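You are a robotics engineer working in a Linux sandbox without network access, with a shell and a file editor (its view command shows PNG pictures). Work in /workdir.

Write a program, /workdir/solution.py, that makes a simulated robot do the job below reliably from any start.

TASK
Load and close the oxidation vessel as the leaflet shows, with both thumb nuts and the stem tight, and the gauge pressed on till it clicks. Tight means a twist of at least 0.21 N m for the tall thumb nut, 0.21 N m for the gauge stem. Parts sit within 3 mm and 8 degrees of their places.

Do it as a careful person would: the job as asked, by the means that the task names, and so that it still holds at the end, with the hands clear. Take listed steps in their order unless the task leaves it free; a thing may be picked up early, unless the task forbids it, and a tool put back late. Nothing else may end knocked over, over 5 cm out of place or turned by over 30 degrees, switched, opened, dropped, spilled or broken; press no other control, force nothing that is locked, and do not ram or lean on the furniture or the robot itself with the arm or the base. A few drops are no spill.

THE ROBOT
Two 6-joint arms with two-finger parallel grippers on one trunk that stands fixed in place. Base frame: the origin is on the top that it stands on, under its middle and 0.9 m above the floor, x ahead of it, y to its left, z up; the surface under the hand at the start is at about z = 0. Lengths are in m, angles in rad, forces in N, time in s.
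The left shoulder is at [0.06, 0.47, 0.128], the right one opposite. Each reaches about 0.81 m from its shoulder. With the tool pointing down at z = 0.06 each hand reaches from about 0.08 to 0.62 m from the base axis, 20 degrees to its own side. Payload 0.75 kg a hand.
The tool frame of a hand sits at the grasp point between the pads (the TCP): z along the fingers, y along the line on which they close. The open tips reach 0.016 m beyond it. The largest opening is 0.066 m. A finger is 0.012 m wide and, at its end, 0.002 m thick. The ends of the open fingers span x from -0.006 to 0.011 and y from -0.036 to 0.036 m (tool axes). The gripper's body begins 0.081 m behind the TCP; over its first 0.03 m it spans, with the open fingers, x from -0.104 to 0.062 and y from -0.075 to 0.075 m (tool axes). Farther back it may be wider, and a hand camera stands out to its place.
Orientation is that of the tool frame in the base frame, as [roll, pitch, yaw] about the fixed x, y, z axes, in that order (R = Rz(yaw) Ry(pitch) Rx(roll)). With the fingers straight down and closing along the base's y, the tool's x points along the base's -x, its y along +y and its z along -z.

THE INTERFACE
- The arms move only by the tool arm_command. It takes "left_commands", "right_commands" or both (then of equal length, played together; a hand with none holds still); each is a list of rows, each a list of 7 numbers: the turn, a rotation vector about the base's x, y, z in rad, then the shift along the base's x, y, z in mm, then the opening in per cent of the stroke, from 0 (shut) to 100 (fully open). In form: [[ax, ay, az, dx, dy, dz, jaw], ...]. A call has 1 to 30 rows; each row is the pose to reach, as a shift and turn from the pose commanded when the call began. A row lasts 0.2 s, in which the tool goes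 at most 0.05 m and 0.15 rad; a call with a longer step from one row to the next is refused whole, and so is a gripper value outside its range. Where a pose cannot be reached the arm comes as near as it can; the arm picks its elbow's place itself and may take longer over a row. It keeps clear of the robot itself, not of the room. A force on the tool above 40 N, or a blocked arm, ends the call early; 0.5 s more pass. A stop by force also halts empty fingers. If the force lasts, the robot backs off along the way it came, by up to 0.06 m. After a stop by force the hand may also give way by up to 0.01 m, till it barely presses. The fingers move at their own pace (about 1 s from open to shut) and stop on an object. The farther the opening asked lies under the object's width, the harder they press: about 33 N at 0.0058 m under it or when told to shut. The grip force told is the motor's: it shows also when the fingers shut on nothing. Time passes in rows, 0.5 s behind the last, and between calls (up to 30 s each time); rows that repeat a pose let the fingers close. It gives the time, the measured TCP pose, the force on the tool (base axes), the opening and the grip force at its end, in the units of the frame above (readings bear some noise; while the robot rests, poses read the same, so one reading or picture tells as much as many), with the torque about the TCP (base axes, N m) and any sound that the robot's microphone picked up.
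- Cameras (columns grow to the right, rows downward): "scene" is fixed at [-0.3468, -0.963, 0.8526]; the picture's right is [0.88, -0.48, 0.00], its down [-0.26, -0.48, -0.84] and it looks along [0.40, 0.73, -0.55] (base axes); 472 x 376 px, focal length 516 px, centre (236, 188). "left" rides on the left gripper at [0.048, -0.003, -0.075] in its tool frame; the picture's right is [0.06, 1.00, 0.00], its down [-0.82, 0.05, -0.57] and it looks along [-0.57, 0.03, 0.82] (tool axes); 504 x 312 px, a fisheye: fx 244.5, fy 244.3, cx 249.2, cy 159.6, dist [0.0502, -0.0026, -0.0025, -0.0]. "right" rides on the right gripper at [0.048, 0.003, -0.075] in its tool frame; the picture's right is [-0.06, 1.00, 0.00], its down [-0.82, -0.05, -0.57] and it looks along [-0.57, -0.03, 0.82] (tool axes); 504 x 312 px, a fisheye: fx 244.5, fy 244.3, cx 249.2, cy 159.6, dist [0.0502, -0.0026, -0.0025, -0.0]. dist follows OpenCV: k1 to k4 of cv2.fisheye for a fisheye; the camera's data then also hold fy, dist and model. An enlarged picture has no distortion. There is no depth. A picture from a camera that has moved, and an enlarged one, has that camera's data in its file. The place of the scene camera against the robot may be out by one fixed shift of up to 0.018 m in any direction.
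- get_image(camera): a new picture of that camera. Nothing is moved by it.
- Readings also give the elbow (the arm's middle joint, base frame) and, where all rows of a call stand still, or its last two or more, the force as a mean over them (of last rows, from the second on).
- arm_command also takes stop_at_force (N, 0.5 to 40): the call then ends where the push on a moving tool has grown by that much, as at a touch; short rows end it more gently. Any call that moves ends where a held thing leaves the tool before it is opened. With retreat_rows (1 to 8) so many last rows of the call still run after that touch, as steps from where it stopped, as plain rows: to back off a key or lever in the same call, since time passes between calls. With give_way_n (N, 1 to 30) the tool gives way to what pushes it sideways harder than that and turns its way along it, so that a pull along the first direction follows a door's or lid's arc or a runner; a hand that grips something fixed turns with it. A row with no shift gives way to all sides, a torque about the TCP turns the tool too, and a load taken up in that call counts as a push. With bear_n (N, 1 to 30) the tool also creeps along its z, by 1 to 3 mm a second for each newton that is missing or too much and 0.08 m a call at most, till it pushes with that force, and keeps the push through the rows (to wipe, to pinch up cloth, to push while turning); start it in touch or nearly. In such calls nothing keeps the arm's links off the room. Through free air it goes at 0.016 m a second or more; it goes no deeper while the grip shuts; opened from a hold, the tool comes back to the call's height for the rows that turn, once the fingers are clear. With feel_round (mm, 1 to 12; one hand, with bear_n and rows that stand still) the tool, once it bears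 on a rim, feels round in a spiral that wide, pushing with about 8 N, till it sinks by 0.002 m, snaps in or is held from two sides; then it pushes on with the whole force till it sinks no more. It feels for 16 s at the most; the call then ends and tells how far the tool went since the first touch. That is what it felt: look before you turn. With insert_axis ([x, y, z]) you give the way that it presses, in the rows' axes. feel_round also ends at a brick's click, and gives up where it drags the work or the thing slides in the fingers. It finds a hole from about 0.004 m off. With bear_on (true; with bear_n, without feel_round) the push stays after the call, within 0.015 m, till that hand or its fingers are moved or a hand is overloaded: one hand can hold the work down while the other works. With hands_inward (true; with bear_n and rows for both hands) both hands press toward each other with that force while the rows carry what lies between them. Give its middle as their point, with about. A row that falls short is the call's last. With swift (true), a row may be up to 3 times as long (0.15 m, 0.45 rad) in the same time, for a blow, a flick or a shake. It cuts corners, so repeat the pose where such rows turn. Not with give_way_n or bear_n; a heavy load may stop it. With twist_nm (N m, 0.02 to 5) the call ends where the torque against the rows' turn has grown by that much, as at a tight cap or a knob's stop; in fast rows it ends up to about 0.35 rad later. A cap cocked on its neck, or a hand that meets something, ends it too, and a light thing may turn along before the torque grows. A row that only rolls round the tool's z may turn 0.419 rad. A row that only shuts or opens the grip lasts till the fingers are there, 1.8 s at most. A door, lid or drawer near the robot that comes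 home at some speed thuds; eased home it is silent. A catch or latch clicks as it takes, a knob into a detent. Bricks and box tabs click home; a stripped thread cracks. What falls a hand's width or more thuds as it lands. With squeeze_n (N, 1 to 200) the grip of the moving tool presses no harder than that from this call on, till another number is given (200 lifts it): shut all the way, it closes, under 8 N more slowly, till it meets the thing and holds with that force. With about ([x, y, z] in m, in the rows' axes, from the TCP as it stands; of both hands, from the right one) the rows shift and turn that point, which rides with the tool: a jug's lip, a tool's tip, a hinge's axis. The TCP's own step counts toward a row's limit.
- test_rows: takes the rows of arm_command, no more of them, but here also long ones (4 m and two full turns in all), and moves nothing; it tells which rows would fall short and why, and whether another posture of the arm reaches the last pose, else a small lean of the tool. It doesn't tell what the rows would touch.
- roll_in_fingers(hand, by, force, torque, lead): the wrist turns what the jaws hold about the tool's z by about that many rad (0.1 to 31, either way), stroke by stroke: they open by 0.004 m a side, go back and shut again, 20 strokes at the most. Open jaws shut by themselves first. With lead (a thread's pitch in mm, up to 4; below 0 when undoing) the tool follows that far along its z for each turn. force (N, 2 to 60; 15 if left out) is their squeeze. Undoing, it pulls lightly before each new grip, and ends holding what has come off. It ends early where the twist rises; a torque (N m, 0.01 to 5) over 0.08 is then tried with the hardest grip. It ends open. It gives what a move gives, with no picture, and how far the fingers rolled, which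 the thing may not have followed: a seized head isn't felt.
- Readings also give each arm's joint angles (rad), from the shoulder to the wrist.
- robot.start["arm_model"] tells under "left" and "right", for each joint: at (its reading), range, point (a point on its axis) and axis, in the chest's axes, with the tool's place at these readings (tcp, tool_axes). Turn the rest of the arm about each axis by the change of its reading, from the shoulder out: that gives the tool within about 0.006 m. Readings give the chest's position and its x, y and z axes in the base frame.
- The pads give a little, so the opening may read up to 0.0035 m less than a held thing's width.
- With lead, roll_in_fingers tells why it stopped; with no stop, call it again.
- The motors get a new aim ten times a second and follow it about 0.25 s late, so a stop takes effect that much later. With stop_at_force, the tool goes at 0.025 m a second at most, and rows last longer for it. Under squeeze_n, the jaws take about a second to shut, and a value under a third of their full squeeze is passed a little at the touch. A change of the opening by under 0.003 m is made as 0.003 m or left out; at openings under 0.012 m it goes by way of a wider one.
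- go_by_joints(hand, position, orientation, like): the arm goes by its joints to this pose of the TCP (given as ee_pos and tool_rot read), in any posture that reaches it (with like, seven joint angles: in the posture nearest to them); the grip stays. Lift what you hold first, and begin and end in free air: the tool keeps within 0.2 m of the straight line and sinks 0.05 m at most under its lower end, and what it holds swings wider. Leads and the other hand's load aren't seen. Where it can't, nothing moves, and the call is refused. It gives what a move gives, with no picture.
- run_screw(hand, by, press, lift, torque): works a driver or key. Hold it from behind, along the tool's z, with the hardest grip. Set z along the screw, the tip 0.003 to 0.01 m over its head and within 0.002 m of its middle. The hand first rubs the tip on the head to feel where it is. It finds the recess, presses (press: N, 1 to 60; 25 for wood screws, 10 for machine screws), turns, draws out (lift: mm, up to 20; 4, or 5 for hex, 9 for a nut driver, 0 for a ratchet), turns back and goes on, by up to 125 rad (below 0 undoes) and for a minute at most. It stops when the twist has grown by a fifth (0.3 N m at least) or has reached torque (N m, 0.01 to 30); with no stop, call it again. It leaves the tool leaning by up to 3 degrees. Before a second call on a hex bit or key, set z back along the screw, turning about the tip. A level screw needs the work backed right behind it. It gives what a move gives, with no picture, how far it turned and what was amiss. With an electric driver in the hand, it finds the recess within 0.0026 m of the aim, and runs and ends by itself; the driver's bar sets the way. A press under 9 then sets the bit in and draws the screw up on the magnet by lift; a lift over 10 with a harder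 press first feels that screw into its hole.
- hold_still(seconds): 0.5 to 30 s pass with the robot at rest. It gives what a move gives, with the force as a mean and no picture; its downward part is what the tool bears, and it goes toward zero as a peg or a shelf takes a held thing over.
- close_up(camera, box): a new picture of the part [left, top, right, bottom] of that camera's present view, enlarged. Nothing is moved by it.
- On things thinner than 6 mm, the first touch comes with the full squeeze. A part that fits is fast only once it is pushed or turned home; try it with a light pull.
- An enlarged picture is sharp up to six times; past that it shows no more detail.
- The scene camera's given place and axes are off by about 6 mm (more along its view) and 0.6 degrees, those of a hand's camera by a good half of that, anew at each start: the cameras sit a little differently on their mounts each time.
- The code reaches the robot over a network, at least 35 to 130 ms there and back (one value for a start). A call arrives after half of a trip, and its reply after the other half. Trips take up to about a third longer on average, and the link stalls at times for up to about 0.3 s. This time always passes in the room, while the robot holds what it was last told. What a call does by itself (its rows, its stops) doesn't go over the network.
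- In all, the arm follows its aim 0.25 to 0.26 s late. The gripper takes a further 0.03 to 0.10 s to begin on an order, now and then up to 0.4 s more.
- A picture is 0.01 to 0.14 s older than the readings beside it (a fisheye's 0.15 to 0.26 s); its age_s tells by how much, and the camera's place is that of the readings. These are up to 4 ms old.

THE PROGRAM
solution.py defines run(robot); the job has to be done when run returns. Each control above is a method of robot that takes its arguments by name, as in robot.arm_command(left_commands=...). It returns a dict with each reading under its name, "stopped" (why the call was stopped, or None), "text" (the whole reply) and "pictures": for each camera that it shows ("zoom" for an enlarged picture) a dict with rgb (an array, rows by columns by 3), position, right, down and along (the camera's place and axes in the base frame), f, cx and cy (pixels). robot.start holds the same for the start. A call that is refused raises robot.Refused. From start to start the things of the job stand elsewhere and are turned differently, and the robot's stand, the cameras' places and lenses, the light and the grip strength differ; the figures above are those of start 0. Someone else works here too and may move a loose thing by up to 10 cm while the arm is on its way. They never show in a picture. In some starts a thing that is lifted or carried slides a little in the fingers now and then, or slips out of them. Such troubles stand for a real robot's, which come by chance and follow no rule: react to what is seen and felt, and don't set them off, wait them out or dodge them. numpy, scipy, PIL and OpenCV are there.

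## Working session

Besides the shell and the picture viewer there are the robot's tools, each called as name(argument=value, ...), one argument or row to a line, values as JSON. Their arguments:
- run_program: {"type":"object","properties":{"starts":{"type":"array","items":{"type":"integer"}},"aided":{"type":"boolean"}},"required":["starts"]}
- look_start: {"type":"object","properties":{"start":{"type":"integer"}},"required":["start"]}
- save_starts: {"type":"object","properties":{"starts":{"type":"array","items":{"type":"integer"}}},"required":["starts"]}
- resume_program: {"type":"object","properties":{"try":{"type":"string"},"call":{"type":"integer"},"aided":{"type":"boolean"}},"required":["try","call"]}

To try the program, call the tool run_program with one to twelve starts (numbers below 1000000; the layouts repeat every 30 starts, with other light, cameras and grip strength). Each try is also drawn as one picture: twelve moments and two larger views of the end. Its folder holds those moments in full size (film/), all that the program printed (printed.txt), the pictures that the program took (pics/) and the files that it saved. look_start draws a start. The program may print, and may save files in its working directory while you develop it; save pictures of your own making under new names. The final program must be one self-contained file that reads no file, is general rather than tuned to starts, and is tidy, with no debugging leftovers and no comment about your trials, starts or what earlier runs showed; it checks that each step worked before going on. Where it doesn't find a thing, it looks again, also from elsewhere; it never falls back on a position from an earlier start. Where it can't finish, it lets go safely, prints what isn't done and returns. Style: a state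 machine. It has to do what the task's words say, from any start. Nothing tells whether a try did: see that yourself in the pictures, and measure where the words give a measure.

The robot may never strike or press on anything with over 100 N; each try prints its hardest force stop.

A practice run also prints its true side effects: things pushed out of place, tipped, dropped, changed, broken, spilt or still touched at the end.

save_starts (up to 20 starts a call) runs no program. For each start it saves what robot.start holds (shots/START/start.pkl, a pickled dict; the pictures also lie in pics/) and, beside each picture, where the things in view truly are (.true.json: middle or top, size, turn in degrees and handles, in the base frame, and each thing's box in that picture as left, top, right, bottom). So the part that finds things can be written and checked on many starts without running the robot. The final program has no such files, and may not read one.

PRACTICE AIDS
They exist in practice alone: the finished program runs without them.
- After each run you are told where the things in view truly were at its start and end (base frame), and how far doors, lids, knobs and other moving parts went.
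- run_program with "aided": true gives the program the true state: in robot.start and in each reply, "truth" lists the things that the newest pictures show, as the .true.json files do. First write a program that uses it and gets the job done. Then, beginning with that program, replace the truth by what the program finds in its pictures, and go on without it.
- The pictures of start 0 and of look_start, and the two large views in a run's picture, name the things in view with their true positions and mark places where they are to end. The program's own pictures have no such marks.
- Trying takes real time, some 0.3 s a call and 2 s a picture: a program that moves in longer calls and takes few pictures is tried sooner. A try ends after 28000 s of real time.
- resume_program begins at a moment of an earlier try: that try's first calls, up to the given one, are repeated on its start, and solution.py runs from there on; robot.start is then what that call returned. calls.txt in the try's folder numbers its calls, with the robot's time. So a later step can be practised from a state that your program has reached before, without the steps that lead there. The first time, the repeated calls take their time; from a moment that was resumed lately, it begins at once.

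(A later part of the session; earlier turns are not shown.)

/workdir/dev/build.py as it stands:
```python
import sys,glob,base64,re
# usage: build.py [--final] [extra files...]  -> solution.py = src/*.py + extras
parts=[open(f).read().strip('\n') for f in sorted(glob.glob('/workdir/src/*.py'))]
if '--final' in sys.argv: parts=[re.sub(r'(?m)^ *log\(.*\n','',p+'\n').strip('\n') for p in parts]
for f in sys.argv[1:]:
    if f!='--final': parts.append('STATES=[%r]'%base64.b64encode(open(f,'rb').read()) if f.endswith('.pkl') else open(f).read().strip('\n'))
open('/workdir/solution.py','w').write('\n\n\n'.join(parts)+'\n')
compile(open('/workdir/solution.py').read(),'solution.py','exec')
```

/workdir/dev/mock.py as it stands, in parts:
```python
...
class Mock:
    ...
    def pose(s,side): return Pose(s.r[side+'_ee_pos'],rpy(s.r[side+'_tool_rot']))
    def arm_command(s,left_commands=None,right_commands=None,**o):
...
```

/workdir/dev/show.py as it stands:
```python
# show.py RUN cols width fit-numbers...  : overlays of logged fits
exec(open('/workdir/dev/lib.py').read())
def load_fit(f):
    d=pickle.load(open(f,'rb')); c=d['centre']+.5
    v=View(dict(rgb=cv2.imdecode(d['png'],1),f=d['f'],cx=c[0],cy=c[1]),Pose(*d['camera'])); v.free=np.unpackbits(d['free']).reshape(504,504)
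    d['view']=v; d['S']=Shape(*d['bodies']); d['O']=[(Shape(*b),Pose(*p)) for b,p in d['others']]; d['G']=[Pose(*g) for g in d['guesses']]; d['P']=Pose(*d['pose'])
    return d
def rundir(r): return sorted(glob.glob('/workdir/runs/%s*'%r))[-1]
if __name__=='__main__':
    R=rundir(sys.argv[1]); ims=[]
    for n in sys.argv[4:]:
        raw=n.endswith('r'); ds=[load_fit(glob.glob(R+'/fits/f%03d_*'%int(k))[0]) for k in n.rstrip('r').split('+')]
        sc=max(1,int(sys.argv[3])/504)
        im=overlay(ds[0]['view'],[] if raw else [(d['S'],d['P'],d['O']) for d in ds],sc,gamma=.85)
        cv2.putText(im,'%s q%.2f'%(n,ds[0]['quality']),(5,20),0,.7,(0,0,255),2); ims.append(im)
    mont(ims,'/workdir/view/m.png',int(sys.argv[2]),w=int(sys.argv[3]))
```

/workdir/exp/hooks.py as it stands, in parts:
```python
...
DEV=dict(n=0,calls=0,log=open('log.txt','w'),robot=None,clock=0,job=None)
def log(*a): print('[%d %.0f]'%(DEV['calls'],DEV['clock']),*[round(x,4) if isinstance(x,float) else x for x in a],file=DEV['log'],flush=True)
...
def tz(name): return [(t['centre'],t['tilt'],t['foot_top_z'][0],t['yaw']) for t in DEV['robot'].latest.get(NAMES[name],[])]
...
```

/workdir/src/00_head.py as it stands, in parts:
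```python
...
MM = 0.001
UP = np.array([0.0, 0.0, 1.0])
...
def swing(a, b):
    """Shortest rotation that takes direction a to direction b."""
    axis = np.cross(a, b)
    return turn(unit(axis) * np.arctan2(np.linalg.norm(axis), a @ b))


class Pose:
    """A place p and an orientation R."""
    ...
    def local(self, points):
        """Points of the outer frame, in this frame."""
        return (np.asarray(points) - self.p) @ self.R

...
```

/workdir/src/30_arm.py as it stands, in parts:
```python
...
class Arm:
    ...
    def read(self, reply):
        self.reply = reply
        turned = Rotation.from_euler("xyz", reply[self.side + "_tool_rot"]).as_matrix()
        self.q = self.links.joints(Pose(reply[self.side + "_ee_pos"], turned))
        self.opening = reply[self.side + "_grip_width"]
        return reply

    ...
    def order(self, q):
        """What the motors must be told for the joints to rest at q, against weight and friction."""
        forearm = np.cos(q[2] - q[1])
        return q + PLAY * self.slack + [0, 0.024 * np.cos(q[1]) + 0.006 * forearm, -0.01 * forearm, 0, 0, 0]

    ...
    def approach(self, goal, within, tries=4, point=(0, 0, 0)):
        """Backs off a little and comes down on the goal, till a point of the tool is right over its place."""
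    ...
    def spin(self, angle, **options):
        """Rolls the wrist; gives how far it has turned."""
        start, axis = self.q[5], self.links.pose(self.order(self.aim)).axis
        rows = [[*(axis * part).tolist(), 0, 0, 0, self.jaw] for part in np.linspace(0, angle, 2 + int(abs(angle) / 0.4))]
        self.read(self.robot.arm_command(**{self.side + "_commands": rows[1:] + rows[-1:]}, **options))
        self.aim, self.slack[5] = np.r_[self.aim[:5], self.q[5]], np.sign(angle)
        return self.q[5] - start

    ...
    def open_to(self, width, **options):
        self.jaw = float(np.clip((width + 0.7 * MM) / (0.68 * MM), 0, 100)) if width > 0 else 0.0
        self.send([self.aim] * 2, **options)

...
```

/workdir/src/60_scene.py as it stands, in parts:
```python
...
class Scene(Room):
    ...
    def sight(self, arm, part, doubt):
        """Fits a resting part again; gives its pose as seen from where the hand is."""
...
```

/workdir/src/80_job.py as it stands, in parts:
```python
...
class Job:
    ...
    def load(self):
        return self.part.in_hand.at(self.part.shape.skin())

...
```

```bash
cd /workdir; W=330 dev/lg 027_start37 54 999 "   approach|  f[0-9]+_|candidates|STATE (lift|release|check|insert|align|reach)|\] board|grasp miss|TRUTH reach" | head -130
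```

```text
[65 154] closed 0.0457 10.8
[67 156] held 0.0457 [3.49 -0.02 6.51] [-0.28 -1.06 0.23]
[67 156] STATE carry liner left
[70 168] miss [-3.26 -3.08 -10.63] [-0.75 0.37 -0. ]
[74 176] miss [0.46 -0.17 -1.04] [-0.4 0.06 -0. ]
[76 178] lowered [0.5 -0.16 57.96] wanted 59.0 0.4249 [1.5, -1.6, 1.9]
[78 180] lowered [0.9 -0.83 -0.14] wanted 0.0 0.276 [0.6, -0.4, 12.3]
[78 180] TRUTH insert liner [([0.34, 0.069, 0.063], 0, 0.021, 60.0)]
[82 184] inspect liner 0.373 [-0.21 0.05 -0.37] 0.4389
[82 184] TRUTH check liner [([0.34, 0.07, 0.062], 0, 0.02, 61.0)]
[82 184] STATE plan coil left
[82 184] PLAN 1.00 left (37.6, 71, 4) tilt 0 [-0.3 1.41 1.93 -0.07 1.07 -0.12] None
[91 201] closed 0.0374 8.0
[93 202] held 0.0374 [2.82 -0.2 10.44] [-0.32 -0.58 -0.15]
[93 202] STATE carry coil left
[96 211] miss [-2.31 -1.51 -13.95] [-0.29 -0.04 0. ]
[98 214] miss [0.06 0.1 2.33] [0.11 0.1 0. ]
[100 215] lowered [0.3 -0.45 70.3 ] wanted 72.0 0.0386 [4.6, -5.4, 1.0]
[102 218] lowered [-0.44 -1.39 17.93] wanted 15.0 0.6005 [0.9, -1.2, 0.3]
[102 218] TRUTH insert coil [([0.34, 0.069, 0.078], 0, 0.041, -171.0)]
[106 222] inspect coil 0.5522 [-1.77 0.84 0.41] 0.674
[106 222] TRUTH check coil [([0.34, 0.069, 0.061], 0, 0.024, -171.0)]
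[106 222] STATE plan cover left
[106 222] PLAN 1.00 left (15, 14, 3) tilt 0 [-0.51 1.15 1.8 -0.06 0.94 -0.48] None
[115 239] closed 0.014 11.5
[117 240] held 0.014 [1.13 -0.24 11.24] [-0.03 -0.06 0.01]
[117 240] STATE carry cover left
[120 250] miss [-1.85 -0.01 -10.72] [0.05 -0.12 -0. ]
[122 253] miss [-0.7 -0.48 1.34] [-0.09 0.19 0. ]
[124 256] miss [0.34 -0.57 -1.25] [-0.13 -0.7 -0. ]
[126 257] lowered [-0.04 -0.14 -0.32] wanted 0.0 0.4228 [1.2, 0.2, 7.0]
[126 257] TRUTH insert cover [([0.34, 0.07, 0.11], 0, 0.101, 87.0)]
[130 261] inspect cover 0.6217 [0.86 0.4 0.52] 0.58
[130 261] TRUTH check cover [([0.34, 0.071, 0.11], 0, 0.101, 87.0)]
[130 261] STATE plan spring left
[130 261] PLAN 1.00 left (22.4, 8, 4) tilt 0 [-0.73 1.06 1.68 -0.06 0.97 -1.49] None
[139 281] closed 0.0216 4.8
[141 283] held 0.0216 [3.42 -0.02 10.61] [0.84 0.09 -0.47]
[141 283] STATE carry spring left
[144 293] miss [-1.35 1.89 -11.1 ] [-0.2 0.14 -0. ]
[146 297] miss [0.36 -1.41 -0.22] [-0.05 -0.25 0. ]
[148 300] miss [0.1 0.46 -0.19] [-0.3 0.31 0. ]
[150 302] lowered [-1.58 -0.29 -1.65] wanted 0.0 0.4435 [1.8, -1.3, 7.2]
[150 302] TRUTH insert spring [([0.342, 0.07, 0.119], 4, 0.11, -144.0)]
[154 306] inspect spring 0.528 [0.34 1.42 -6.81] 3.1319
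[154 306] TRUTH check spring [([0.34, 0.071, 0.118], 0, 0.11, -146.0)]
[154 306] STATE plan ring left
[154 306] PLAN 0.87 left (5.7, 2, 1.5) tilt 0 [-0.83 1.57 2.31 -0.06 0.85 -1.13] None
[164 324] closed 0.0058 11.8
[166 325] held 0.0058 [3.3 26.29 11.37] [-0.5 -1.12 0.5 ]
[166 325] STATE carry ring left
[169 335] miss [-1.38 2.37 -17.62] [0.56 0.88 0. ]
[171 338] miss [-0.29 -0.77 -0.18] [0.16 -0.6 -0. ]
[175 347] miss [-0.18 -0.32 0.44] [-0.2 0.18 -0. ]
[177 348] lowered [0.33 -0.05 23.11] wanted 22.0 0.2933 [1.4, 1.0, 3.5]
[177 348] TRUTH insert ring [([0.34, 0.071, 0.114], 1, 0.112, 95.0)]
[181 352] inspect ring 0.6479 [-0.24 0.05 12.31] 9.6157
[181 352] TRUTH check ring [([0.34, 0.07, 0.105], 16, 0.092, 96.0)]
[181 352] STATE plan head left
[182 360] PLAN 0.58 right (56, 26, 10) tilt 0 [0.8 1.08 1.68 -0.04 0.96 0.61] (array([265. , -129.03, 0. ]), (0.0))
[190 372] closed 0.0558 28.9
[192 374] held 0.0558 [4.46 0.15 6.16] [-0.47 -0.05 0.44]
[192 374] STATE set_down head right
[193 376] STOP arm_command stopped in row 5 (right hand): the held thing left the tool; the commanded pose is now the measured one
[193 376] NOTE arm_command stopped in row 5 (right hand) the held thing left the tool; the commanded pose is now the measured one
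[193 376] big miss right [46.4 -41.9 97.4] [0.1 -0.1 7.2] q0 [0.8 1.14 1.63 -0.06 1.09 0.6 ] q [0.89 1.23 1.44 -0.05 1.35 0.74] dq [-156. 134. -156. -1. 286. -283.]
[193 376] TROUBLE set_down the right arm was stopped: stopped in row 5 (right hand): the held thing left the tool; the commanded pose is now the measured one [([0.335, -0.205, 0.025], 0, 0.0, 103.0)]
[193 376] STATE recover head right
[196 380] STATE find head right
[198 382] located head 0.34 [0.33 -0.2 0.03] 0.0
[198 382] TRUTH find head [([0.335, -0.205, 0.025], 0, 0.0, 103.0)]
[198 382] STATE plan head right
[198 382] PLAN 0.64 right (56, 26, 10) tilt 0 [0.79 1.1 1.7 -0.04 0.96 0.55] (array([315. , -154.03, 0. ]), (0.0))
[201 389] TROUBLE reach the head is not where it was [([0.323, -0.149, 0.025], 0, 0.0, 103.0)]
[201 389] STATE recover head right
[204 392] STATE find head right
[206 395] located head 0.48 [0.32 -0.15 0.03] 0.0
[206 395] TRUTH find head [([0.323, -0.149, 0.025], 0, 0.0, 103.0)]
[206 395] STATE plan head right
[207 398] PLAN 0.23 left (56, 26, 10) tilt 45 [-1.34 0.23 0.32 0.7 1.23 1.87] None
[216 414] closed 0.0554 28.7
[218 416] held 0.0554 [1.07 -0.31 4.55] [-0.37 0.4 -0.09]
[218 416] STATE carry head left
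[219 418] STOP arm_command stopped in row 6 (left hand): the force on the tool passed its limit at 40 N (the readings are from after the stop); the commanded pose is now the measured one
[219 418] NOTE arm_command stops so far 1, the hardest at 40 N
[219 418] NOTE arm_command stopped in row 6 (left hand) the force on the tool passed its limit at 40 N (the readings are from after the stop); the commanded pose is now the measured one
[219 418] big miss left [-18.1 -203.6 -109.1] [4.3 0. 11.2] q0 [-1.34 0.28 0.34 0.69 1.26 1.92] q [-1.33 0.32 0.4 0.67 1.26 1.97] dq [-209. -949. -1265. -64. 554. -25.]
[219 418] TROUBLE carry the left arm was stopped: stopped in row 6 (left hand): the force on the tool passed its limit at 40 N (the readings are from after the stop); the commanded pose is now the measured one [([0.324, -0.13, 0.051], 2, 0.023, 100.0)]
[219 418] STATE recover head left
[220 419] NOTE arm_command stops so far 1, the hardest at 40 N
[220 419] STATE carry head left
[221 420] STOP arm_command stopped in row 4 (left hand): the force on the tool passed its limit at 40 N (the readings are from after the stop); the commanded pose is now the measured one
[221 420] NOTE arm_command stops so far 2, the hardest at 40 N
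[221 420] NOTE arm_command stopped in row 4 (left hand) the force on the tool passed its limit at 40 N (the readings are from after the stop); the commanded pose is now the measured one
[221 420] big miss left [-11.1 -186.5 -113.5] [8.1 0.4 9.7] q0 [-1.33 0.32 0.27 0.64 1.36 2.06] q [-1.31 0.38 0.53 0.66 1.23 2.01] dq [-189. -888. -1141. -70. 526. 13.]
[221 420] TROUBLE carry the left arm was stopped: stopped in row 4 (left hand): the force on the tool passed its limit at 40 N (the readings are from after the stop); the commanded pose is now the measured one [([0.329, -0.113, 0.044], 3, 0.016, 95.0)]
[221 420] STATE recover head left
[222 422] NOTE arm_command stops so far 2, the hardest at 40 N
[222 422] STATE carry head left
[223 426] NOTE arm_command stops so far 2, the hardest at 40 N
[224 426] TROUBLE align the vessel is not seen under the head [([0.342, 0.074, 0.164], 8, 0.128, 86.0)]
[224 426] STATE recover head left
[225 428] NOTE arm_command stops so far 2, the hardest at 40 N
[225 428] STATE carry head left
[226 431] NOTE arm_command stops so far 2, the hardest at 40 N
[227 431] TROUBLE align the vessel is not seen under the head [([0.342, 0.07, 0.162], 4, 0.132, 85.0)]
[227 431] STATE recover head left
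[228 432] NOTE arm_command stops so far 2, the hardest at 40 N
[228 432] STATE carry head left
[229 435] NOTE arm_command stops so far 2, the hardest at 40 N
[230 435] TROUBLE align the vessel is not seen under the head [([0.343, 0.071, 0.162], 2, 0.134, 84.0)]
[230 435] STATE recover head left
[231 437] NOTE arm_command stops so far 2, the hardest at 40 N
[231 437] STATE carry head left
[232 439] NOTE arm_command stops so far 2, the hardest at 40 N
[233 439] TROUBLE align the vessel is not seen under the head [([0.343, 0.07, 0.162], 1, 0.135, 84.0)]
[233 439] STATE recover head left
[233 439] STATE give_up head left
[233 439] STATE clear_hands head left
[234 446] NOTE arm_command stops so far 2, the hardest at 40 N
[235 448] NOTE arm_command stops so far 2, the hardest at 40 N
[236 449] NOTE arm_command stops so far 2, the hardest at 40 N
[236 449] STATE report head left
```

```bash
cd /workdir; ls runs/027_start48/cp | tail -32 | tr '\n' ' '; cat > exp/e20.py <<'E'
def prepare(job):
    arm=job.arm; S=arm.side
    def rep(tag,cmd):
        log(tag,'cmd %.3f q5 %.3f lag %.0f'%(cmd,arm.q[5],1000*(cmd-arm.q[5])),'M',arm.reply[S+'_moment'],'F',arm.reply[S+'_wrist_force'],'p',arm.pose.p*1000,'op %.1f'%(arm.opening*1000),arm.reply[S+'_grip_force'],[t[3] for t in tz('nut')],tz('head')[:1])
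    arm.open_to(0.0368,squeeze_n=200); arm.spin(-2.2-arm.q[5]); cmd=arm.q[5]-0.008
    arm.open_to(0,squeeze_n=200); rep('shut',cmd)
    def step(a):
        axis=arm.links.pose(arm.order(arm.aim)).axis
        arm.read(arm.robot.arm_command(**{S+'_commands':[[*(axis*a).tolist(),0,0,0,0]]*3}))
    for k in range(45):
        step(0.1); cmd+=0.1; rep('a',cmd)
        if arm.reply[S+'_moment'][2]>0.17: break
    p0=arm.pose.p
    for k in range(40):
        step(0.03); cmd+=0.03; rep('b',cmd)
        if arm.reply[S+'_moment'][2]>0.55 or np.linalg.norm(arm.pose.p-p0)>0.004: break
    DEV['until']=lambda job,name:True
E
python3 dev/build.py exp/hooks.py runs/027_start48/cp/0448_tighten_nut.pkl exp/e20.py
```

```text
0456_check_nut.pkl 0457_plan_nut.pkl 0457_reach_nut.pkl 0465_tighten_nut.pkl 0471_check_nut.pkl 0472_plan_gasket.pkl 0472_reach_gasket.pkl 0479_lift_gasket.pkl 0482_carry_gasket.pkl 0483_align_gasket.pkl 0488_insert_gasket.pkl 0493_check_gasket.pkl 0494_plan_stem.pkl 0494_reach_stem.pkl 0501_lift_stem.pkl 0504_set_down_stem.pkl 0511_plan_stem.pkl 0511_reach_stem.pkl 0519_lift_stem.pkl 0522_carry_stem.pkl 0524_align_stem.pkl 0538_insert_stem.pkl 0540_screw_stem.pkl 0566_tighten_stem.pkl 0569_recover_stem.pkl 0572_plan_stem.pkl 0572_reach_stem.pkl 0581_lift_stem.pkl 0583_recover_stem.pkl 0586_find_stem.pkl 0621_plan_stem.pkl 0621_recover_stem.pkl 
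```

resume_program(
  try="027_start48",
  call=448,
  aided=true,
)

```text
start 48: the program ran to its end; ended at 923 s after 56 calls; force stops 0; side effects: ox nut1 is still touched; picture: runs/028_start48/film.png
truly, at the start (base frame, m): glass liner middle [0.323, 0.198, 0.042], turned 58.0 degrees; copper coil middle [0.375, 0.352, 0.037], turned -168.0 degrees; white liner cover middle [0.398, 0.161, 0.009], turned -2.0 degrees; hold-down spring middle [0.186, 0.163, 0.008], turned -103.0 degrees; black seal ring middle [0.22, 0.446, 0.018], turned -101.0 degrees; steel vessel head middle [0.353, -0.063, 0.025], turned -39.0 degrees; steel washer middle [0.207, 0.377, 0.017], turned -101.0 degrees; steel washer middle [0.198, 0.328, 0.017], turned -101.0 degrees; copper gasket middle [0.205, -0.055, 0.017], turned -86.0 degrees; tall thumb nut middle [0.293, -0.108, 0.012], turned -149.0 degrees; tall thumb nut middle [0.392, 0.051, 0.012], turned -11.0 degrees; gauge stem middle [0.086, 0.059, 0.012], turned 117.0 degrees; pressure gauge middle [0.154, -0.246, 0.02], turned 84.0 degrees; peg board middle [0.204, -0.043, 0.011], turned -86.0 degrees; rib board middle [0.209, 0.387, 0.008], turned -101.0 degrees; leaflet middle [0.6, 0.039, 0.133], turned -83.0 degrees
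truly, at the end (base frame, m): glass liner middle [0.29, 0.119, 0.062], turned -137.0 degrees; copper coil middle [0.29, 0.119, 0.061], turned 11.0 degrees; white liner cover middle [0.29, 0.12, 0.11], turned 177.0 degrees; hold-down spring middle [0.29, 0.12, 0.118], turned -2.0 degrees; black seal ring middle [0.29, 0.119, 0.09], turned 96.0 degrees; steel vessel head middle [0.29, 0.12, 0.117], turned -90.0 degrees; steel washer middle [0.291, 0.058, 0.101], turned 170.0 degrees; steel washer middle [0.289, 0.182, 0.101], turned -9.0 degrees; copper gasket middle [0.205, -0.055, 0.017], turned -86.0 degrees; tall thumb nut middle [0.29, 0.182, 0.122], turned -102.0 degrees; tall thumb nut middle [0.29, 0.058, 0.122], turned -147.0 degrees; gauge stem middle [0.086, 0.059, 0.012], turned 117.0 degrees; pressure gauge middle [0.154, -0.246, 0.02], turned 84.0 degrees; peg board middle [0.204, -0.043, 0.011], turned -86.0 degrees; leaflet middle [0.6, 0.039, 0.133], turned -83.0 degrees; steel ball pot middle [0.307, -0.502, 0.016], turned -78.0 degrees
```

```bash
cd /workdir; W=200 dev/lg 028_start48 | sed 's/\[(\[0.29, 0.12, 0.117\].*//'
```

```text
[451 859] shut cmd -2.191 q5 -2.182 lag -9 M [0.1, 0.03, -0.05] F [3.9, -7.4, 1.1] p [291.18 53.47 142.09] op 26.5 30.8 [-110.0, 56.0] 
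[452 860] a cmd -2.091 q5 -2.103 lag 12 M [-0.33, -0.22, 0.07] F [2.5, -5.9, 0.5] p [290.97 53.58 142.08] op 26.5 31.2 [-110.0, 51.0] 
[453 862] a cmd -1.991 q5 -1.999 lag 9 M [-0.2, -0.32, 0.07] F [3.0, -6.4, 0.5] p [290.77 53.66 142.1 ] op 26.5 30.9 [-110.0, 45.0] 
[454 863] a cmd -1.891 q5 -1.893 lag 2 M [-0.26, -0.34, 0.05] F [2.6, -4.6, 0.0] p [290.67 53.86 141.8 ] op 26.5 30.9 [-110.0, 39.0] 
[455 864] a cmd -1.791 q5 -1.798 lag 7 M [-0.32, -0.36, 0.07] F [0.7, -2.9, -0.6] p [290.57 54.05 141.81] op 26.5 30.9 [-110.0, 34.0] 
[456 865] a cmd -1.691 q5 -1.696 lag 5 M [-0.34, -0.21, 0.04] F [0.9, -1.7, -0.9] p [290.36 54.16 141.8 ] op 26.5 30.7 [-110.0, 28.0] 
[457 866] a cmd -1.591 q5 -1.599 lag 8 M [-0.34, -0.34, 0.07] F [1.1, -1.8, -0.6] p [290.16 54.34 141.82] op 26.5 30.5 [-110.0, 22.0] 
[458 868] a cmd -1.491 q5 -1.502 lag 11 M [-0.4, -0.2, 0.06] F [0.1, -0.9, -0.9] p [290.06 54.53 141.83] op 26.5 31.2 [-110.0, 17.0] 
[459 869] a cmd -1.391 q5 -1.397 lag 7 M [-0.44, -0.18, 0.03] F [0.4, -0.9, -3.7] p [289.95 54.74 141.82] op 26.5 30.9 [-110.0, 11.0] 
[460 870] a cmd -1.291 q5 -1.298 lag 7 M [-0.45, -0.15, 0.06] F [-0.7, 0.1, -3.7] p [289.83 55.34 141.9 ] op 26.5 31.1 [-110.0, 5.0] 
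[461 871] a cmd -1.191 q5 -1.199 lag 8 M [-0.37, -0.09, 0.03] F [0.7, -1.7, -1.6] p [289.83 55.63 141.92] op 26.5 31.0 [-110.0, -1.0] 
[462 872] a cmd -1.091 q5 -1.099 lag 9 M [-0.44, -0.11, 0.04] F [-0.1, 0.0, -3.0] p [289.82 55.83 141.9 ] op 26.5 31.5 [-110.0, -7.0] 
[463 874] a cmd -0.991 q5 -0.998 lag 7 M [-0.19, -0.19, 0.08] F [0.5, -0.2, -3.6] p [289.71 55.93 141.8 ] op 26.5 31.1 [-110.0, -13.0] 
[464 875] a cmd -0.891 q5 -0.900 lag 9 M [-0.33, -0.04, 0.09] F [0.5, 0.4, -2.2] p [289.71 56.12 141.81] op 26.5 31.2 [-110.0, -18.0] 
[465 876] a cmd -0.791 q5 -0.797 lag 6 M [-0.33, -0.05, 0.07] F [-0.2, 0.9, -3.9] p [289.8 56.32 141.8 ] op 26.5 31.5 [-110.0, -24.0] 
[466 877] a cmd -0.691 q5 -0.697 lag 6 M [-0.02, -0.16, 0.07] F [0.2, 0.7, -1.7] p [289.99 56.54 141.78] op 26.5 30.6 [-110.0, -30.0] 
[467 878] a cmd -0.591 q5 -0.598 lag 7 M [0.04, -0.17, 0.06] F [0.1, 0.1, 0.1] p [290.09 56.73 141.78] op 26.5 31.1 [-110.0, -36.0] 
[468 880] a cmd -0.491 q5 -0.495 lag 4 M [-0.02, -0.16, 0.08] F [0.6, -0.7, 0.6] p [290.19 56.94 141.76] op 26.5 31.2 [-110.0, -42.0] 
[469 881] a cmd -0.391 q5 -0.399 lag 8 M [0.03, -0.2, 0.06] F [0.1, 0.6, -0.8] p [290.07 57.15 141.64] op 26.5 30.7 [-110.0, -47.0] 
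[470 882] a cmd -0.291 q5 -0.299 lag 9 M [-0.03, -0.2, 0.06] F [-0.6, 2.8, -2.5] p [290.27 57.34 141.74] op 26.5 31.5 [-110.0, -53.0] 
[471 883] a cmd -0.191 q5 -0.204 lag 13 M [-0.04, -0.25, 0.07] F [-0.9, 2.3, -0.4] p [290.47 57.46 141.72] op 26.5 30.7 [-110.0, -58.0] 
[472 884] a cmd -0.091 q5 -0.101 lag 10 M [-0.06, -0.24, 0.06] F [-1.9, 1.9, -2.7] p [291.17 57.76 141.71] op 26.5 31.0 [-110.0, -64.0] 
[473 886] a cmd 0.009 q5 0.001 lag 9 M [-0.01, -0.24, 0.09] F [0.7, 0.1, -0.2] p [291.36 57.87 141.79] op 26.5 30.9 [-110.0, -70.0] 
[474 887] a cmd 0.109 q5 0.097 lag 12 M [0.06, -0.23, 0.1] F [0.1, -1.2, 0.8] p [291.56 57.98 141.78] op 26.5 31.0 [-110.0, -76.0] 
[475 888] a cmd 0.209 q5 0.199 lag 11 M [-0.07, -0.27, 0.08] F [0.3, 1.1, -1.4] p [291.66 57.98 141.77] op 26.1 30.7 [-110.0, -82.0] 
[476 889] a cmd 0.309 q5 0.295 lag 15 M [-0.05, -0.24, 0.12] F [1.1, -0.2, 0.6] p [291.86 57.99 141.75] op 26.1 31.2 [-110.0, -87.0] 
[477 890] a cmd 0.409 q5 0.398 lag 11 M [-0.04, -0.28, 0.1] F [-0.2, -0.3, -0.4] p [292.15 58.1 141.82] op 26.1 31.0 [-110.0, -93.0] 
[478 892] a cmd 0.509 q5 0.493 lag 16 M [-0.03, -0.23, 0.12] F [0.2, 0.1, -0.8] p [292.25 58.11 142.02] op 26.1 30.8 [-110.0, -99.0] 
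[479 893] a cmd 0.609 q5 0.599 lag 10 M [0.0, -0.24, 0.08] F [0.4, -0.6, 0.9] p [292.55 58.12 142.1 ] op 26.1 30.7 [-110.0, -105.0] 
[480 894] a cmd 0.709 q5 0.693 lag 16 M [-0.09, -0.24, 0.08] F [1.0, 0.6, -0.7] p [292.76 58.02 142.1 ] op 26.1 30.8 [-110.0, -110.0] 
[481 895] a cmd 0.809 q5 0.797 lag 13 M [-0.08, -0.3, 0.11] F [0.1, 0.6, -0.7] p [293.06 58.12 142. ] op 26.1 30.8 [-110.0, -116.0] 
[482 896] a cmd 0.909 q5 0.891 lag 18 M [-0.11, -0.26, 0.12] F [1.9, -2.5, 0.6] p [293.26 58.04 142.07] op 26.1 31.8 [-110.0, -121.0] 
[483 898] a cmd 1.009 q5 0.987 lag 22 M [-0.02, -0.31, 0.2] F [1.3, -2.4, 0.1] p [293.46 57.94 142.06] op 26.5 30.7 [-110.0, -127.0] 
[484 899] b cmd 1.039 q5 1.018 lag 21 M [-0.17, -0.29, 0.19] F [1.4, -1.7, -1.3] p [293.56 57.85 142.05] op 26.5 31.3 [-110.0, -128.0] 
[485 900] b cmd 1.069 q5 1.047 lag 22 M [-0.14, -0.25, 0.18] F [0.7, -1.0, -2.4] p [293.56 57.75 142.25] op 26.5 30.8 [-109.0, -130.0] 
[486 901] b cmd 1.099 q5 1.077 lag 22 M [-0.17, -0.23, 0.28] F [1.5, -1.4, -1.3] p [293.56 57.75 142.25] op 26.5 31.0 [-109.0, -132.0] 
[487 902] b cmd 1.129 q5 1.103 lag 27 M [-0.07, -0.3, 0.3] F [0.7, -0.2, -0.2] p [293.66 57.66 142.24] op 26.5 30.4 [-108.0, -133.0] 
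[488 904] b cmd 1.159 q5 1.134 lag 26 M [-0.06, -0.23, 0.25] F [1.7, -0.9, -1.8] p [293.76 57.66 142.24] op 26.5 30.7 [-108.0, -135.0] 
[489 905] b cmd 1.189 q5 1.165 lag 24 M [-0.08, -0.17, 0.28] F [1.5, -2.7, -1.0] p [293.76 57.66 142.34] op 26.5 31.2 [-107.0, -136.0] 
[490 906] b cmd 1.219 q5 1.196 lag 23 M [-0.15, -0.2, 0.38] F [1.3, -1.5, -1.4] p [293.87 57.65 142.35] op 26.5 30.8 [-107.0, -138.0] 
[491 907] b cmd 1.249 q5 1.221 lag 29 M [-0.07, -0.27, 0.36] F [2.4, -0.2, -0.8] p [293.97 57.56 142.35] op 26.5 31.4 [-107.0, -139.0] 
[492 908] b cmd 1.279 q5 1.252 lag 27 M [0.11, -0.11, 0.31] F [3.7, -3.6, -0.7] p [294.16 57.87 142.12] op 26.1 31.2 [-106.0, -140.0] 
[493 910] b cmd 1.309 q5 1.285 lag 24 M [-0.06, -0.04, 0.23] F [3.9, -4.0, 0.1] p [294.36 57.97 142.12] op 26.1 31.2 [-106.0, -141.0] 
[494 911] b cmd 1.339 q5 1.315 lag 24 M [-0.06, -0.11, 0.31] F [0.4, -0.7, -1.3] p [294.56 58.07 142.11] op 26.1 31.0 [-106.0, -142.0] 
[495 912] b cmd 1.369 q5 1.351 lag 19 M [0.01, -0.13, 0.18] F [1.7, 0.9, -2.1] p [295.06 57.88 142.4 ] op 26.1 31.0 [-105.0, -142.0] 
[496 913] b cmd 1.399 q5 1.374 lag 26 M [0.02, -0.14, 0.22] F [3.7, -3.7, 0.7] p [295.26 57.9 142.37] op 26.1 31.1 [-105.0, -143.0] 
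[497 914] b cmd 1.429 q5 1.402 lag 28 M [0.02, -0.2, 0.4] F [4.5, -3.2, 0.3] p [295.56 57.9 142.36] op 26.1 31.4 [-104.0, -143.0] 
[498 916] b cmd 1.459 q5 1.434 lag 26 M [0.0, -0.08, 0.3] F [2.3, -4.8, -0.6] p [295.86 58.11 142.25] op 26.1 30.8 [-104.0, -144.0] 
[499 917] b cmd 1.489 q5 1.469 lag 20 M [0.09, -0.17, 0.31] F [4.1, -3.3, 0.2] p [296.27 58.2 142.28] op 25.7 31.2 [-104.0, -144.0] 
[500 918] b cmd 1.519 q5 1.489 lag 30 M [0.02, -0.01, 0.29] F [3.6, -3.2, 0.3] p [296.27 58.2 142.27] op 25.7 30.9 [-104.0, -144.0] 
[501 919] b cmd 1.549 q5 1.519 lag 30 M [0.02, -0.06, 0.26] F [3.9, -4.7, 0.4] p [296.57 58.21 142.25] op 25.7 31.2 [-103.0, -145.0] 
[502 920] b cmd 1.579 q5 1.553 lag 26 M [0.07, -0.16, 0.35] F [4.7, -5.2, -0.1] p [296.98 58.21 141.86] op 25.7 31.0 [-103.0, -146.0] 
[503 922] b cmd 1.609 q5 1.579 lag 31 M [0.11, -0.08, 0.41] F [4.1, -6.8, -0.9] p [297.18 58.11 141.86] op 25.7 31.3 [-102.0, -146.0] 
[504 923] b cmd 1.639 q5 1.607 lag 32 M [0.11, -0.05, 0.25] F [5.8, -5.0, -0.9] p [297.48 58.22 141.85] op 25.7 31.4 [-102.0, -147.0] 
[504 923] STATE tighten nut left
```

```bash
cd /workdir; cat > exp/e21.py <<'E'
def prepare(job):
    arm=job.arm; S=arm.side; sc=job.scene; part=job.part; part.seated=True; part.pose=part.seat()
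    def rep(tag,q0=None):
        log(tag,'turned %.1f'%np.degrees(arm.q[5]-(q0 or 0)),'stop',bool(arm.reply['stopped']),'Mz',arm.reply[S+'_moment'][2],'F',arm.reply[S+'_wrist_force'],'knob in tool',arm.pose.local(DEV['axis']+.035*UP)*1000,'op %.1f'%(arm.opening*1000),arm.reply[S+'_grip_force'],[t[3] for t in tz('nut')])
    def regrip(level,x,q5):
        arm.open_to(0.044,squeeze_n=200); arm.spin(q5-arm.q[5])
        for k in range(2):
            seat=sc.sight(arm,part,3*MM); R=swing(arm.pose.axis,-UP)@arm.pose.R
            arm.approach(Pose(seat.p+level*MM*UP-R@[x*MM,0,15.5*MM],R),.8*MM,3)
        DEV['axis']=sc.sight(arm,part,2*MM).p
        arm.open_to(0,squeeze_n=200); rep('== level %s x %s'%(level,x),arm.q[5])
    def roll(angle,rate,**o):
        axis=arm.links.pose(arm.order(arm.aim)).axis; q0=arm.q[5]; n=min(30,int(abs(angle)/rate)+1)
        arm.read(arm.robot.arm_command(**{S+'_commands':[[*(axis*a).tolist(),0,0,0,0] for a in np.linspace(0,angle,n+1)[1:]]},**o))
        arm.aim=np.r_[arm.aim[:5],arm.q[5]]
        if arm.reply['stopped']: arm.aim=arm.q
        rep('roll %.2f rate %.2f %s'%(angle,rate,o),q0)
    regrip(29,.5,-2.4); roll(2.6,.2)
    log(arm.reply['text'])
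    for level,x,rate,tw in [(29,3.5,.03,.22),(29,3.5,.03,.3),(29,3.5,.03,.4),(33,3.5,.03,.4),(24,3.5,.03,.4),(29,3.5,.1,.4),(29,6,.03,.4),(29,.5,.03,.4)]:
        regrip(level,x,-1.0); roll(.9 if tw<.35 else .5,rate,twist_nm=tw)
        arm.read(arm.robot.hold_still(seconds=3)); rep('still',arm.q[5])
    log(arm.reply['text'])
    DEV['until']=lambda job,name:True
E
python3 dev/build.py exp/hooks.py runs/027_start48/cp/0448_tighten_nut.pkl exp/e21.py
```

```text
(no output)
```

resume_program(
  try="027_start48",
  call=448,
  aided=true,
)

```text
start 48: the program ran to its end; ended at 1067 s after 105 calls; force stops 0; side effects: ox nut1 is still touched; picture: runs/029_start48/film.png
truly, at the start (base frame, m): glass liner middle [0.323, 0.198, 0.042], turned 58.0 degrees; copper coil middle [0.375, 0.352, 0.037], turned -168.0 degrees; white liner cover middle [0.398, 0.161, 0.009], turned -2.0 degrees; hold-down spring middle [0.186, 0.163, 0.008], turned -103.0 degrees; black seal ring middle [0.22, 0.446, 0.018], turned -101.0 degrees; steel vessel head middle [0.353, -0.063, 0.025], turned -39.0 degrees; steel washer middle [0.207, 0.377, 0.017], turned -101.0 degrees; steel washer middle [0.198, 0.328, 0.017], turned -101.0 degrees; copper gasket middle [0.205, -0.055, 0.017], turned -86.0 degrees; tall thumb nut middle [0.293, -0.108, 0.012], turned -149.0 degrees; tall thumb nut middle [0.392, 0.051, 0.012], turned -11.0 degrees; gauge stem middle [0.086, 0.059, 0.012], turned 117.0 degrees; pressure gauge middle [0.154, -0.246, 0.02], turned 84.0 degrees; peg board middle [0.204, -0.043, 0.011], turned -86.0 degrees; rib board middle [0.209, 0.387, 0.008], turned -101.0 degrees; leaflet middle [0.6, 0.039, 0.133], turned -83.0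 degrees
truly, at the end (base frame, m): black seal ring middle [0.29, 0.119, 0.09], turned 96.0 degrees; steel vessel head middle [0.29, 0.12, 0.117], turned -90.0 degrees; steel washer middle [0.291, 0.058, 0.101], turned 170.0 degrees; copper gasket middle [0.205, -0.055, 0.017], turned -86.0 degrees; tall thumb nut middle [0.29, 0.182, 0.122], turned -83.0 degrees; tall thumb nut middle [0.29, 0.058, 0.122], turned -148.0 degrees; gauge stem middle [0.086, 0.059, 0.012], turned 117.0 degrees; pressure gauge middle [0.154, -0.246, 0.02], turned 84.0 degrees; peg board middle [0.204, -0.043, 0.011], turned -86.0 degrees; leaflet middle [0.6, 0.039, 0.133], turned -83.0 degrees; steel ball pot middle [0.307, -0.502, 0.016], turned -78.0 degrees; black ball cup middle [0.2, -0.5, 0.006], turned -90.0 degrees; bronze thrust disc middle [0.2, -0.6, 0.005], turned -90.0 degrees; rib board middle [0.209, 0.387, 0.008], turned -101.0 degrees; leaflet middle [0.549, -0.65, 0.133], turned -90.0 degrees
```

```bash
cd /workdir; W=220 dev/lg 029_start48 0 9999 "   approach|  f[0-9]+_|NOTE|inspect|^truth|middle" | head -90
```

```text
[459 876] == level 29 x 0.5 turned 0.0 stop False Mz -0.04 F [-0.4, 2.3, 0.6] knob in tool [0.21 0.86 4.71] op 26.5 31.5 [-110.0, 54.0]
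[460 880] roll 2.60 rate 0.20 {} turned 147.9 stop False Mz 0.09 F [0.9, -1.3, 3.0] knob in tool [0.49 -0.53 3.85] op 26.5 31.1 [-110.0, -94.0]
[460 880] clock: 879.8
left_ee_pos: [0.2927, 0.0567, 0.1391]
left_tool_rot: [3.08, -0.008, 1.838]
left_wrist_force: [0.9, -1.3, 3.0]
left_moment: [-0.14, 0.34, 0.09]
left_grip_width: 0.0265
left_grip_force: 31.1
left_joint angles: [1.084, 0.417, 0.0, 1.286, -0.063, 1.435, -0.213]
left_elbow: [0.1419, 0.315, 0.3779]
right_ee_pos: [0.3003, -0.474, 0.3346]
right_tool_rot: [-3.101, 0.22, 3.112]
right_wrist_force: [0.0, -0.6, 1.1]
right_moment: [-0.05, -0.02, 0.04]
right_grip_width: 0.0644
right_grip_force: 0.0
right_joint angles: [0.026, -0.471, 0.0, 1.677, -0.052, 1.717, 0.047]
right_elbow: [-0.0229, -0.472, 0.4222]
chest position: [0.0001, -0.0002, 0.128]
chest axes: [[1.0, 0.0, 0.0], [0.0, 1.0, 0.0], [0.0, 0.0, 1.0]]
[469 895] == level 29 x 3.5 turned 0.0 stop False Mz -0.04 F [1.5, -0.6, 5.0] knob in tool [4.09 1.18 7.28] op 26.5 31.2 [-110.0, -94.0]
[470 902] STOP arm_command stopped in row 20 (left hand): the torque grew by the amount asked; the commanded pose is now the measured one
[470 902] roll 0.90 rate 0.03 {'twist_nm': 0.22} turned 32.6 stop True Mz -0.03 F [0.3, -0.4, 2.0] knob in tool [4.39 0.57 7.35] op 26.5 31.3 [-109.0, -127.0]
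[471 906] still turned 0.0 stop False Mz 0.05 F [-0.4, -1.4, 1.5] knob in tool [4.39 0.59 7.35] op 26.5 31.3 [-107.0, -126.0]
[481 923] == level 29 x 3.5 turned 0.0 stop False Mz -0.01 F [0.4, 0.7, 0.5] knob in tool [3.13 1.26 9.33] op 26.1 30.4 [-106.0, -126.0]
[482 926] STOP arm_command stopped in row 6 (left hand): the torque grew by the amount asked; the commanded pose is now the measured one
[482 926] roll 0.90 rate 0.03 {'twist_nm': 0.3} turned 7.0 stop True Mz -0.04 F [0.8, -2.6, 2.8] knob in tool [3.26 1.27 9.31] op 26.1 30.9 [-103.0, -133.0]
[483 929] still turned 0.0 stop False Mz 0.09 F [0.2, -1.8, 1.3] knob in tool [3.25 1.27 9.3 ] op 26.1 31.0 [-100.0, -133.0]
[492 945] == level 29 x 3.5 turned 0.0 stop False Mz 0.01 F [0.6, -1.4, 1.1] knob in tool [3.41 1.25 9.1 ] op 26.1 31.3 [-99.0, -133.0]
[493 951] STOP arm_command stopped in row 14 (left hand): the torque grew by the amount asked; the commanded pose is now the measured one
[493 951] roll 0.50 rate 0.03 {'twist_nm': 0.4} turned 18.9 stop True Mz -0.03 F [-0.4, -0.1, 3.2] knob in tool [2.75 1.11 8.83] op 26.5 31.6 [-97.0, -143.0]
[494 955] still turned 0.0 stop False Mz -0.08 F [0.1, -1.7, 1.6] knob in tool [2.74 1.13 8.83] op 26.5 31.2 [-94.0, -142.0]
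[503 970] == level 33 x 3.5 turned 0.0 stop False Mz -0.07 F [1.9, -2.8, 6.0] knob in tool [2.72 1.19 14.95] op 26.5 30.9 [-93.0, -142.0]
[504 976] roll 0.50 rate 0.03 {'twist_nm': 0.4} turned 27.5 stop False Mz 0.34 F [1.1, -0.1, 1.4] knob in tool [2.5 1.02 14.51] op 26.5 31.2 [-92.0, -147.0]
[505 980] still turned 0.0 stop False Mz 0.02 F [1.0, -1.3, 2.4] knob in tool [2.49 1.13 14.51] op 26.5 31.2 [-89.0, -147.0]
[514 994] == level 24 x 3.5 turned 0.0 stop False Mz 0.0 F [-0.9, 2.4, 0.6] knob in tool [3.44 0.98 3.6 ] op 26.5 30.6 [-88.0, -147.0]
[515 995] STOP arm_command stopped in row 3 (left hand): the torque grew by the amount asked; the commanded pose is now the measured one
[515 995] roll 0.50 rate 0.03 {'twist_nm': 0.4} turned 0.9 stop True Mz -0.26 F [0.0, 0.6, 1.9] knob in tool [3.47 1.01 3.57] op 26.5 31.1 [-88.0, -148.0]
[516 999] still turned 0.0 stop False Mz -0.13 F [0.4, -1.9, 2.2] knob in tool [3.44 0.95 3.57] op 26.5 31.2 [-87.0, -147.0]
[528 1021] == level 29 x 3.5 turned 0.0 stop False Mz -0.11 F [0.8, -0.4, 0.6] knob in tool [3.32 1.22 10.91] op 26.5 30.5 [-87.0, -147.0]
[529 1022] STOP arm_command stopped in row 3 (left hand): the torque grew by the amount asked; the commanded pose is now the measured one
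[529 1022] roll 0.50 rate 0.10 {'twist_nm': 0.4} turned 3.4 stop True Mz -0.3 F [1.6, -0.8, 1.1] knob in tool [3.47 1.28 10.86] op 26.1 30.7 [-87.0, -149.0]
[530 1026] still turned 0.0 stop False Mz -0.01 F [0.5, -0.7, 1.4] knob in tool [3.42 1.26 10.9 ] op 26.1 31.4 [-86.0, -148.0]
[539 1041] == level 29 x 6 turned 0.0 stop False Mz -0.06 F [1.4, -0.6, 3.3] knob in tool [6.11 1. 9.84] op 26.5 31.2 [-86.0, -148.0]
[540 1042] STOP arm_command stopped in row 3 (left hand): the torque grew by the amount asked; the commanded pose is now the measured one
[540 1042] roll 0.50 rate 0.03 {'twist_nm': 0.4} turned 1.3 stop True Mz -0.27 F [0.6, 0.0, 0.7] knob in tool [6.17 1.04 9.8 ] op 26.5 30.5 [-85.0, -149.0]
[541 1046] still turned 0.0 stop False Mz 0.0 F [0.1, -0.3, -1.2] knob in tool [6.16 1.03 9.81] op 26.5 30.5 [-85.0, -148.0]
[551 1062] == level 29 x 0.5 turned 0.0 stop False Mz 0.04 F [-0.8, 1.2, 0.0] knob in tool [0.51 1.12 8.6 ] op 26.1 31.2 [-84.0, -148.0]
[552 1064] STOP arm_command stopped in row 4 (left hand): the torque grew by the amount asked; the commanded pose is now the measured one
[552 1064] roll 0.50 rate 0.03 {'twist_nm': 0.4} turned 1.8 stop True Mz -0.29 F [0.5, -1.8, 1.2] knob in tool [0.57 1.17 8.56] op 26.5 31.0 [-84.0, -149.0]
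[553 1067] still turned 0.0 stop False Mz -0.06 F [-0.3, -0.7, 0.6] knob in tool [0.55 1.18 8.56] op 26.5 30.9 [-83.0, -148.0]
[553 1067] clock: 1067.3
left_ee_pos: [0.293, 0.0566, 0.1438]
left_tool_rot: [3.108, 0.054, 3.044]
left_wrist_force: [-0.3, -0.7, 0.6]
left_mean force: [0.37, -0.65, 1.15]
left_moment: [-0.09, 0.08, -0.06]
left_grip_width: 0.0265
left_grip_force: 30.9
left_joint angles: [1.084, 0.417, 0.0, 1.271, -0.063, 1.452, 0.993]
left_elbow: [0.142, 0.314, 0.3779]
right_ee_pos: [0.3003, -0.474, 0.3346]
right_tool_rot: [-3.101, 0.22, 3.112]
right_wrist_force: [0.5, -0.4, -0.4]
right_mean force: [-0.04, 0.03, 0.03]
right_moment: [0.02, 0.02, 0.02]
right_grip_width: 0.0644
right_grip_force: 0.0
right_joint angles: [0.026, -0.471, 0.0, 1.677, -0.052, 1.717, 0.047]
right_elbow: [-0.0229, -0.472, 0.4222]
chest position: [0.0001, -0.0002, 0.128]
chest axes: [[1.0, 0.0, 0.0], [0.0, 1.0, 0.0], [0.0, 0.0, 1.0]]
[553 1067] STATE tighten nut left
```

```bash
cd /workdir; W=200 dev/lg 027_start37 214 233 "NOTE|STOP|big" | head -40; python3 - <<'E'
import pickle,glob
for f in sorted(glob.glob('/workdir/runs/027_start48/fits/f2[0-2][0-9]*'))[::4]:
    d=pickle.load(open(f,'rb')); print(f[-16:],[(t['yaw']) for t in d['truth'].get('tall thumb nut',[])],[(t['yaw']) for t in d['truth'].get('gauge stem',[])])
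E
```

```text
[215 413] f094_HEAD q 0.62 n 575 p [319.9 -148.2 -1.7] d [0.4 -0.2 0.1] lean 0.6
[215 413] grasp miss [-2.28 1.89 -1.01]
[215 413] TRUTH reach head [([0.323, -0.149, 0.025], 0, 0.0, 103.0)]
[215 413] STATE lift head left
[216 414] closed 0.0554 28.7
[218 416] f095_HEAD q 0.63 n 512 p [319. -140.9 17.2] d [0.2 0.3 0.1] lean 1.2
[218 416] held 0.0554 [1.07 -0.31 4.55] [-0.37 0.4 -0.09]
[218 416] STATE carry head left
[219 418] TROUBLE carry the left arm was stopped: stopped in row 6 (left hand): the force on the tool passed its limit at 40 N (the readings are from after the stop); the commanded pose is now the mea
[219 418] STATE recover head left
[220 419] STATE carry head left
[221 420] TROUBLE carry the left arm was stopped: stopped in row 4 (left hand): the force on the tool passed its limit at 40 N (the readings are from after the stop); the commanded pose is now the mea
[221 420] STATE recover head left
[222 422] STATE carry head left
[223 426] STATE align head left
[224 426] f096_HEAD q 0.46 n 466 p [344.9 72.1 138.1] d [-2.9 1.8 2. ] lean 9.3
[224 426] f097_mix q 0.00 n 0 p [340.7 71. 0. ] d [0. 0. 0.] lean 0.0
[224 426] TROUBLE align the vessel is not seen under the head [([0.342, 0.074, 0.164], 8, 0.128, 86.0)]
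[224 426] STATE recover head left
[225 428] STATE carry head left
[226 431] STATE align head left
[227 431] f098_HEAD q 0.52 n 487 p [339.9 69.9 135.4] d [-0.3 -0. 0.1] lean 2.9
[227 431] f099_mix q 0.00 n 0 p [340.7 71. 0. ] d [0. 0. 0.] lean 0.0
[227 431] TROUBLE align the vessel is not seen under the head [([0.342, 0.07, 0.162], 4, 0.132, 85.0)]
[227 431] STATE recover head left
[228 432] STATE carry head left
[229 435] STATE align head left
[230 435] f100_HEAD q 0.58 n 492 p [342.3 70.8 135. ] d [-0.1 -0. 0.2] lean 1.6
[230 435] f101_mix q 0.00 n 0 p [340.7 71. 0. ] d [0. 0. 0.] lean 0.0
[230 435] TROUBLE align the vessel is not seen under the head [([0.343, 0.071, 0.162], 2, 0.134, 84.0)]
[230 435] STATE recover head left
[231 437] STATE carry head left
[232 439] STATE align head left
[233 439] f102_HEAD q 0.57 n 498 p [342.4 70.4 135.3] d [-0. -0. -0.] lean 0.9
[233 439] f103_mix q 0.00 n 0 p [340.7 71. 0. ] d [0. 0. 0.] lean 0.0
[233 439] TROUBLE align the vessel is not seen under the head [([0.343, 0.07, 0.162], 1, 0.135, 84.0)]
[233 439] STATE recover head left
[233 439] STATE give_up head left
[233 439] STATE clear_hands head left
/f200_GASKET.pkl [165.0, -130.0] [117.0]
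ts/f204_STEM.pkl [165.0, -130.0] [124.0]
ts/f208_STEM.pkl [165.0, -130.0] [180.0]
ts/f212_STEM.pkl [165.0, -130.0] [-45.0]
ts/f216_STEM.pkl [165.0, -130.0] [-45.0]
ts/f220_STEM.pkl [165.0, -130.0] [-52.0]
```

```bash
cd /workdir; for s in 33 37 48; do grep -E "f0[0-9]+_RING|f1[0-9]+_RING" runs/027_start$s/log.txt | tail -3 | cut -c1-110; done
```

```text
[192 338]   f087_RING q 0.60 n 336 p [340.6 -30.3 113.5] d [-0.1  0.  -0. ] lean 0.3
[194 340]   f089_RING q 0.66 n 329 p [339.9 -30.  107.4] d [-0. -0.  0.] lean 0.5
[198 344]   f092_RING q 0.38 n 515 p [339.6 -31.  102.1] d [-0.8  0.2 15.3] lean 7.6
[175 347]   f081_RING q 0.61 n 314 p [340.2  72.  111.8] d [-0. -0. -0.] lean 0.3
[177 348]   f083_RING q 0.62 n 306 p [340.3  71.6 109.5] d [0. 0. 0.] lean 0.3
[181 352]   f086_RING q 0.65 n 408 p [339.9  69.7  99.1] d [ 0.1 -0.1 12.3] lean 9.4
[211 413]   f093_RING q 0.62 n 338 p [293.3 118.5 113.2] d [-0.  0. -0.] lean 0.2
[213 414]   f095_RING q 0.64 n 334 p [293.3 118.4 110.5] d [ 0. -0.  0.] lean 0.1
[217 418]   f098_RING q 0.84 n 239 p [293.6 116.9  87.1] d [ 0.  -0.8 -0.6] lean 0.4
```

```bash
cd /workdir; python3 dev/show.py 027_start33 2 504 89+90 92 && cp view/m.png view/a.png; python3 dev/show.py 027_start37 2 504 83+84 86 && cp view/m.png view/b.png;  python3 dev/show.py 027_start48 2 504 95+96 98 && cp view/m.png view/c.png; python3 -c "
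import cv2,numpy as np
cv2.imwrite('view/m.png',np.hstack([np.vstack(np.hsplit(cv2.imread('view/%s.png'%k),2)) for k in 'abc']))"
```

```text
(no output)
```

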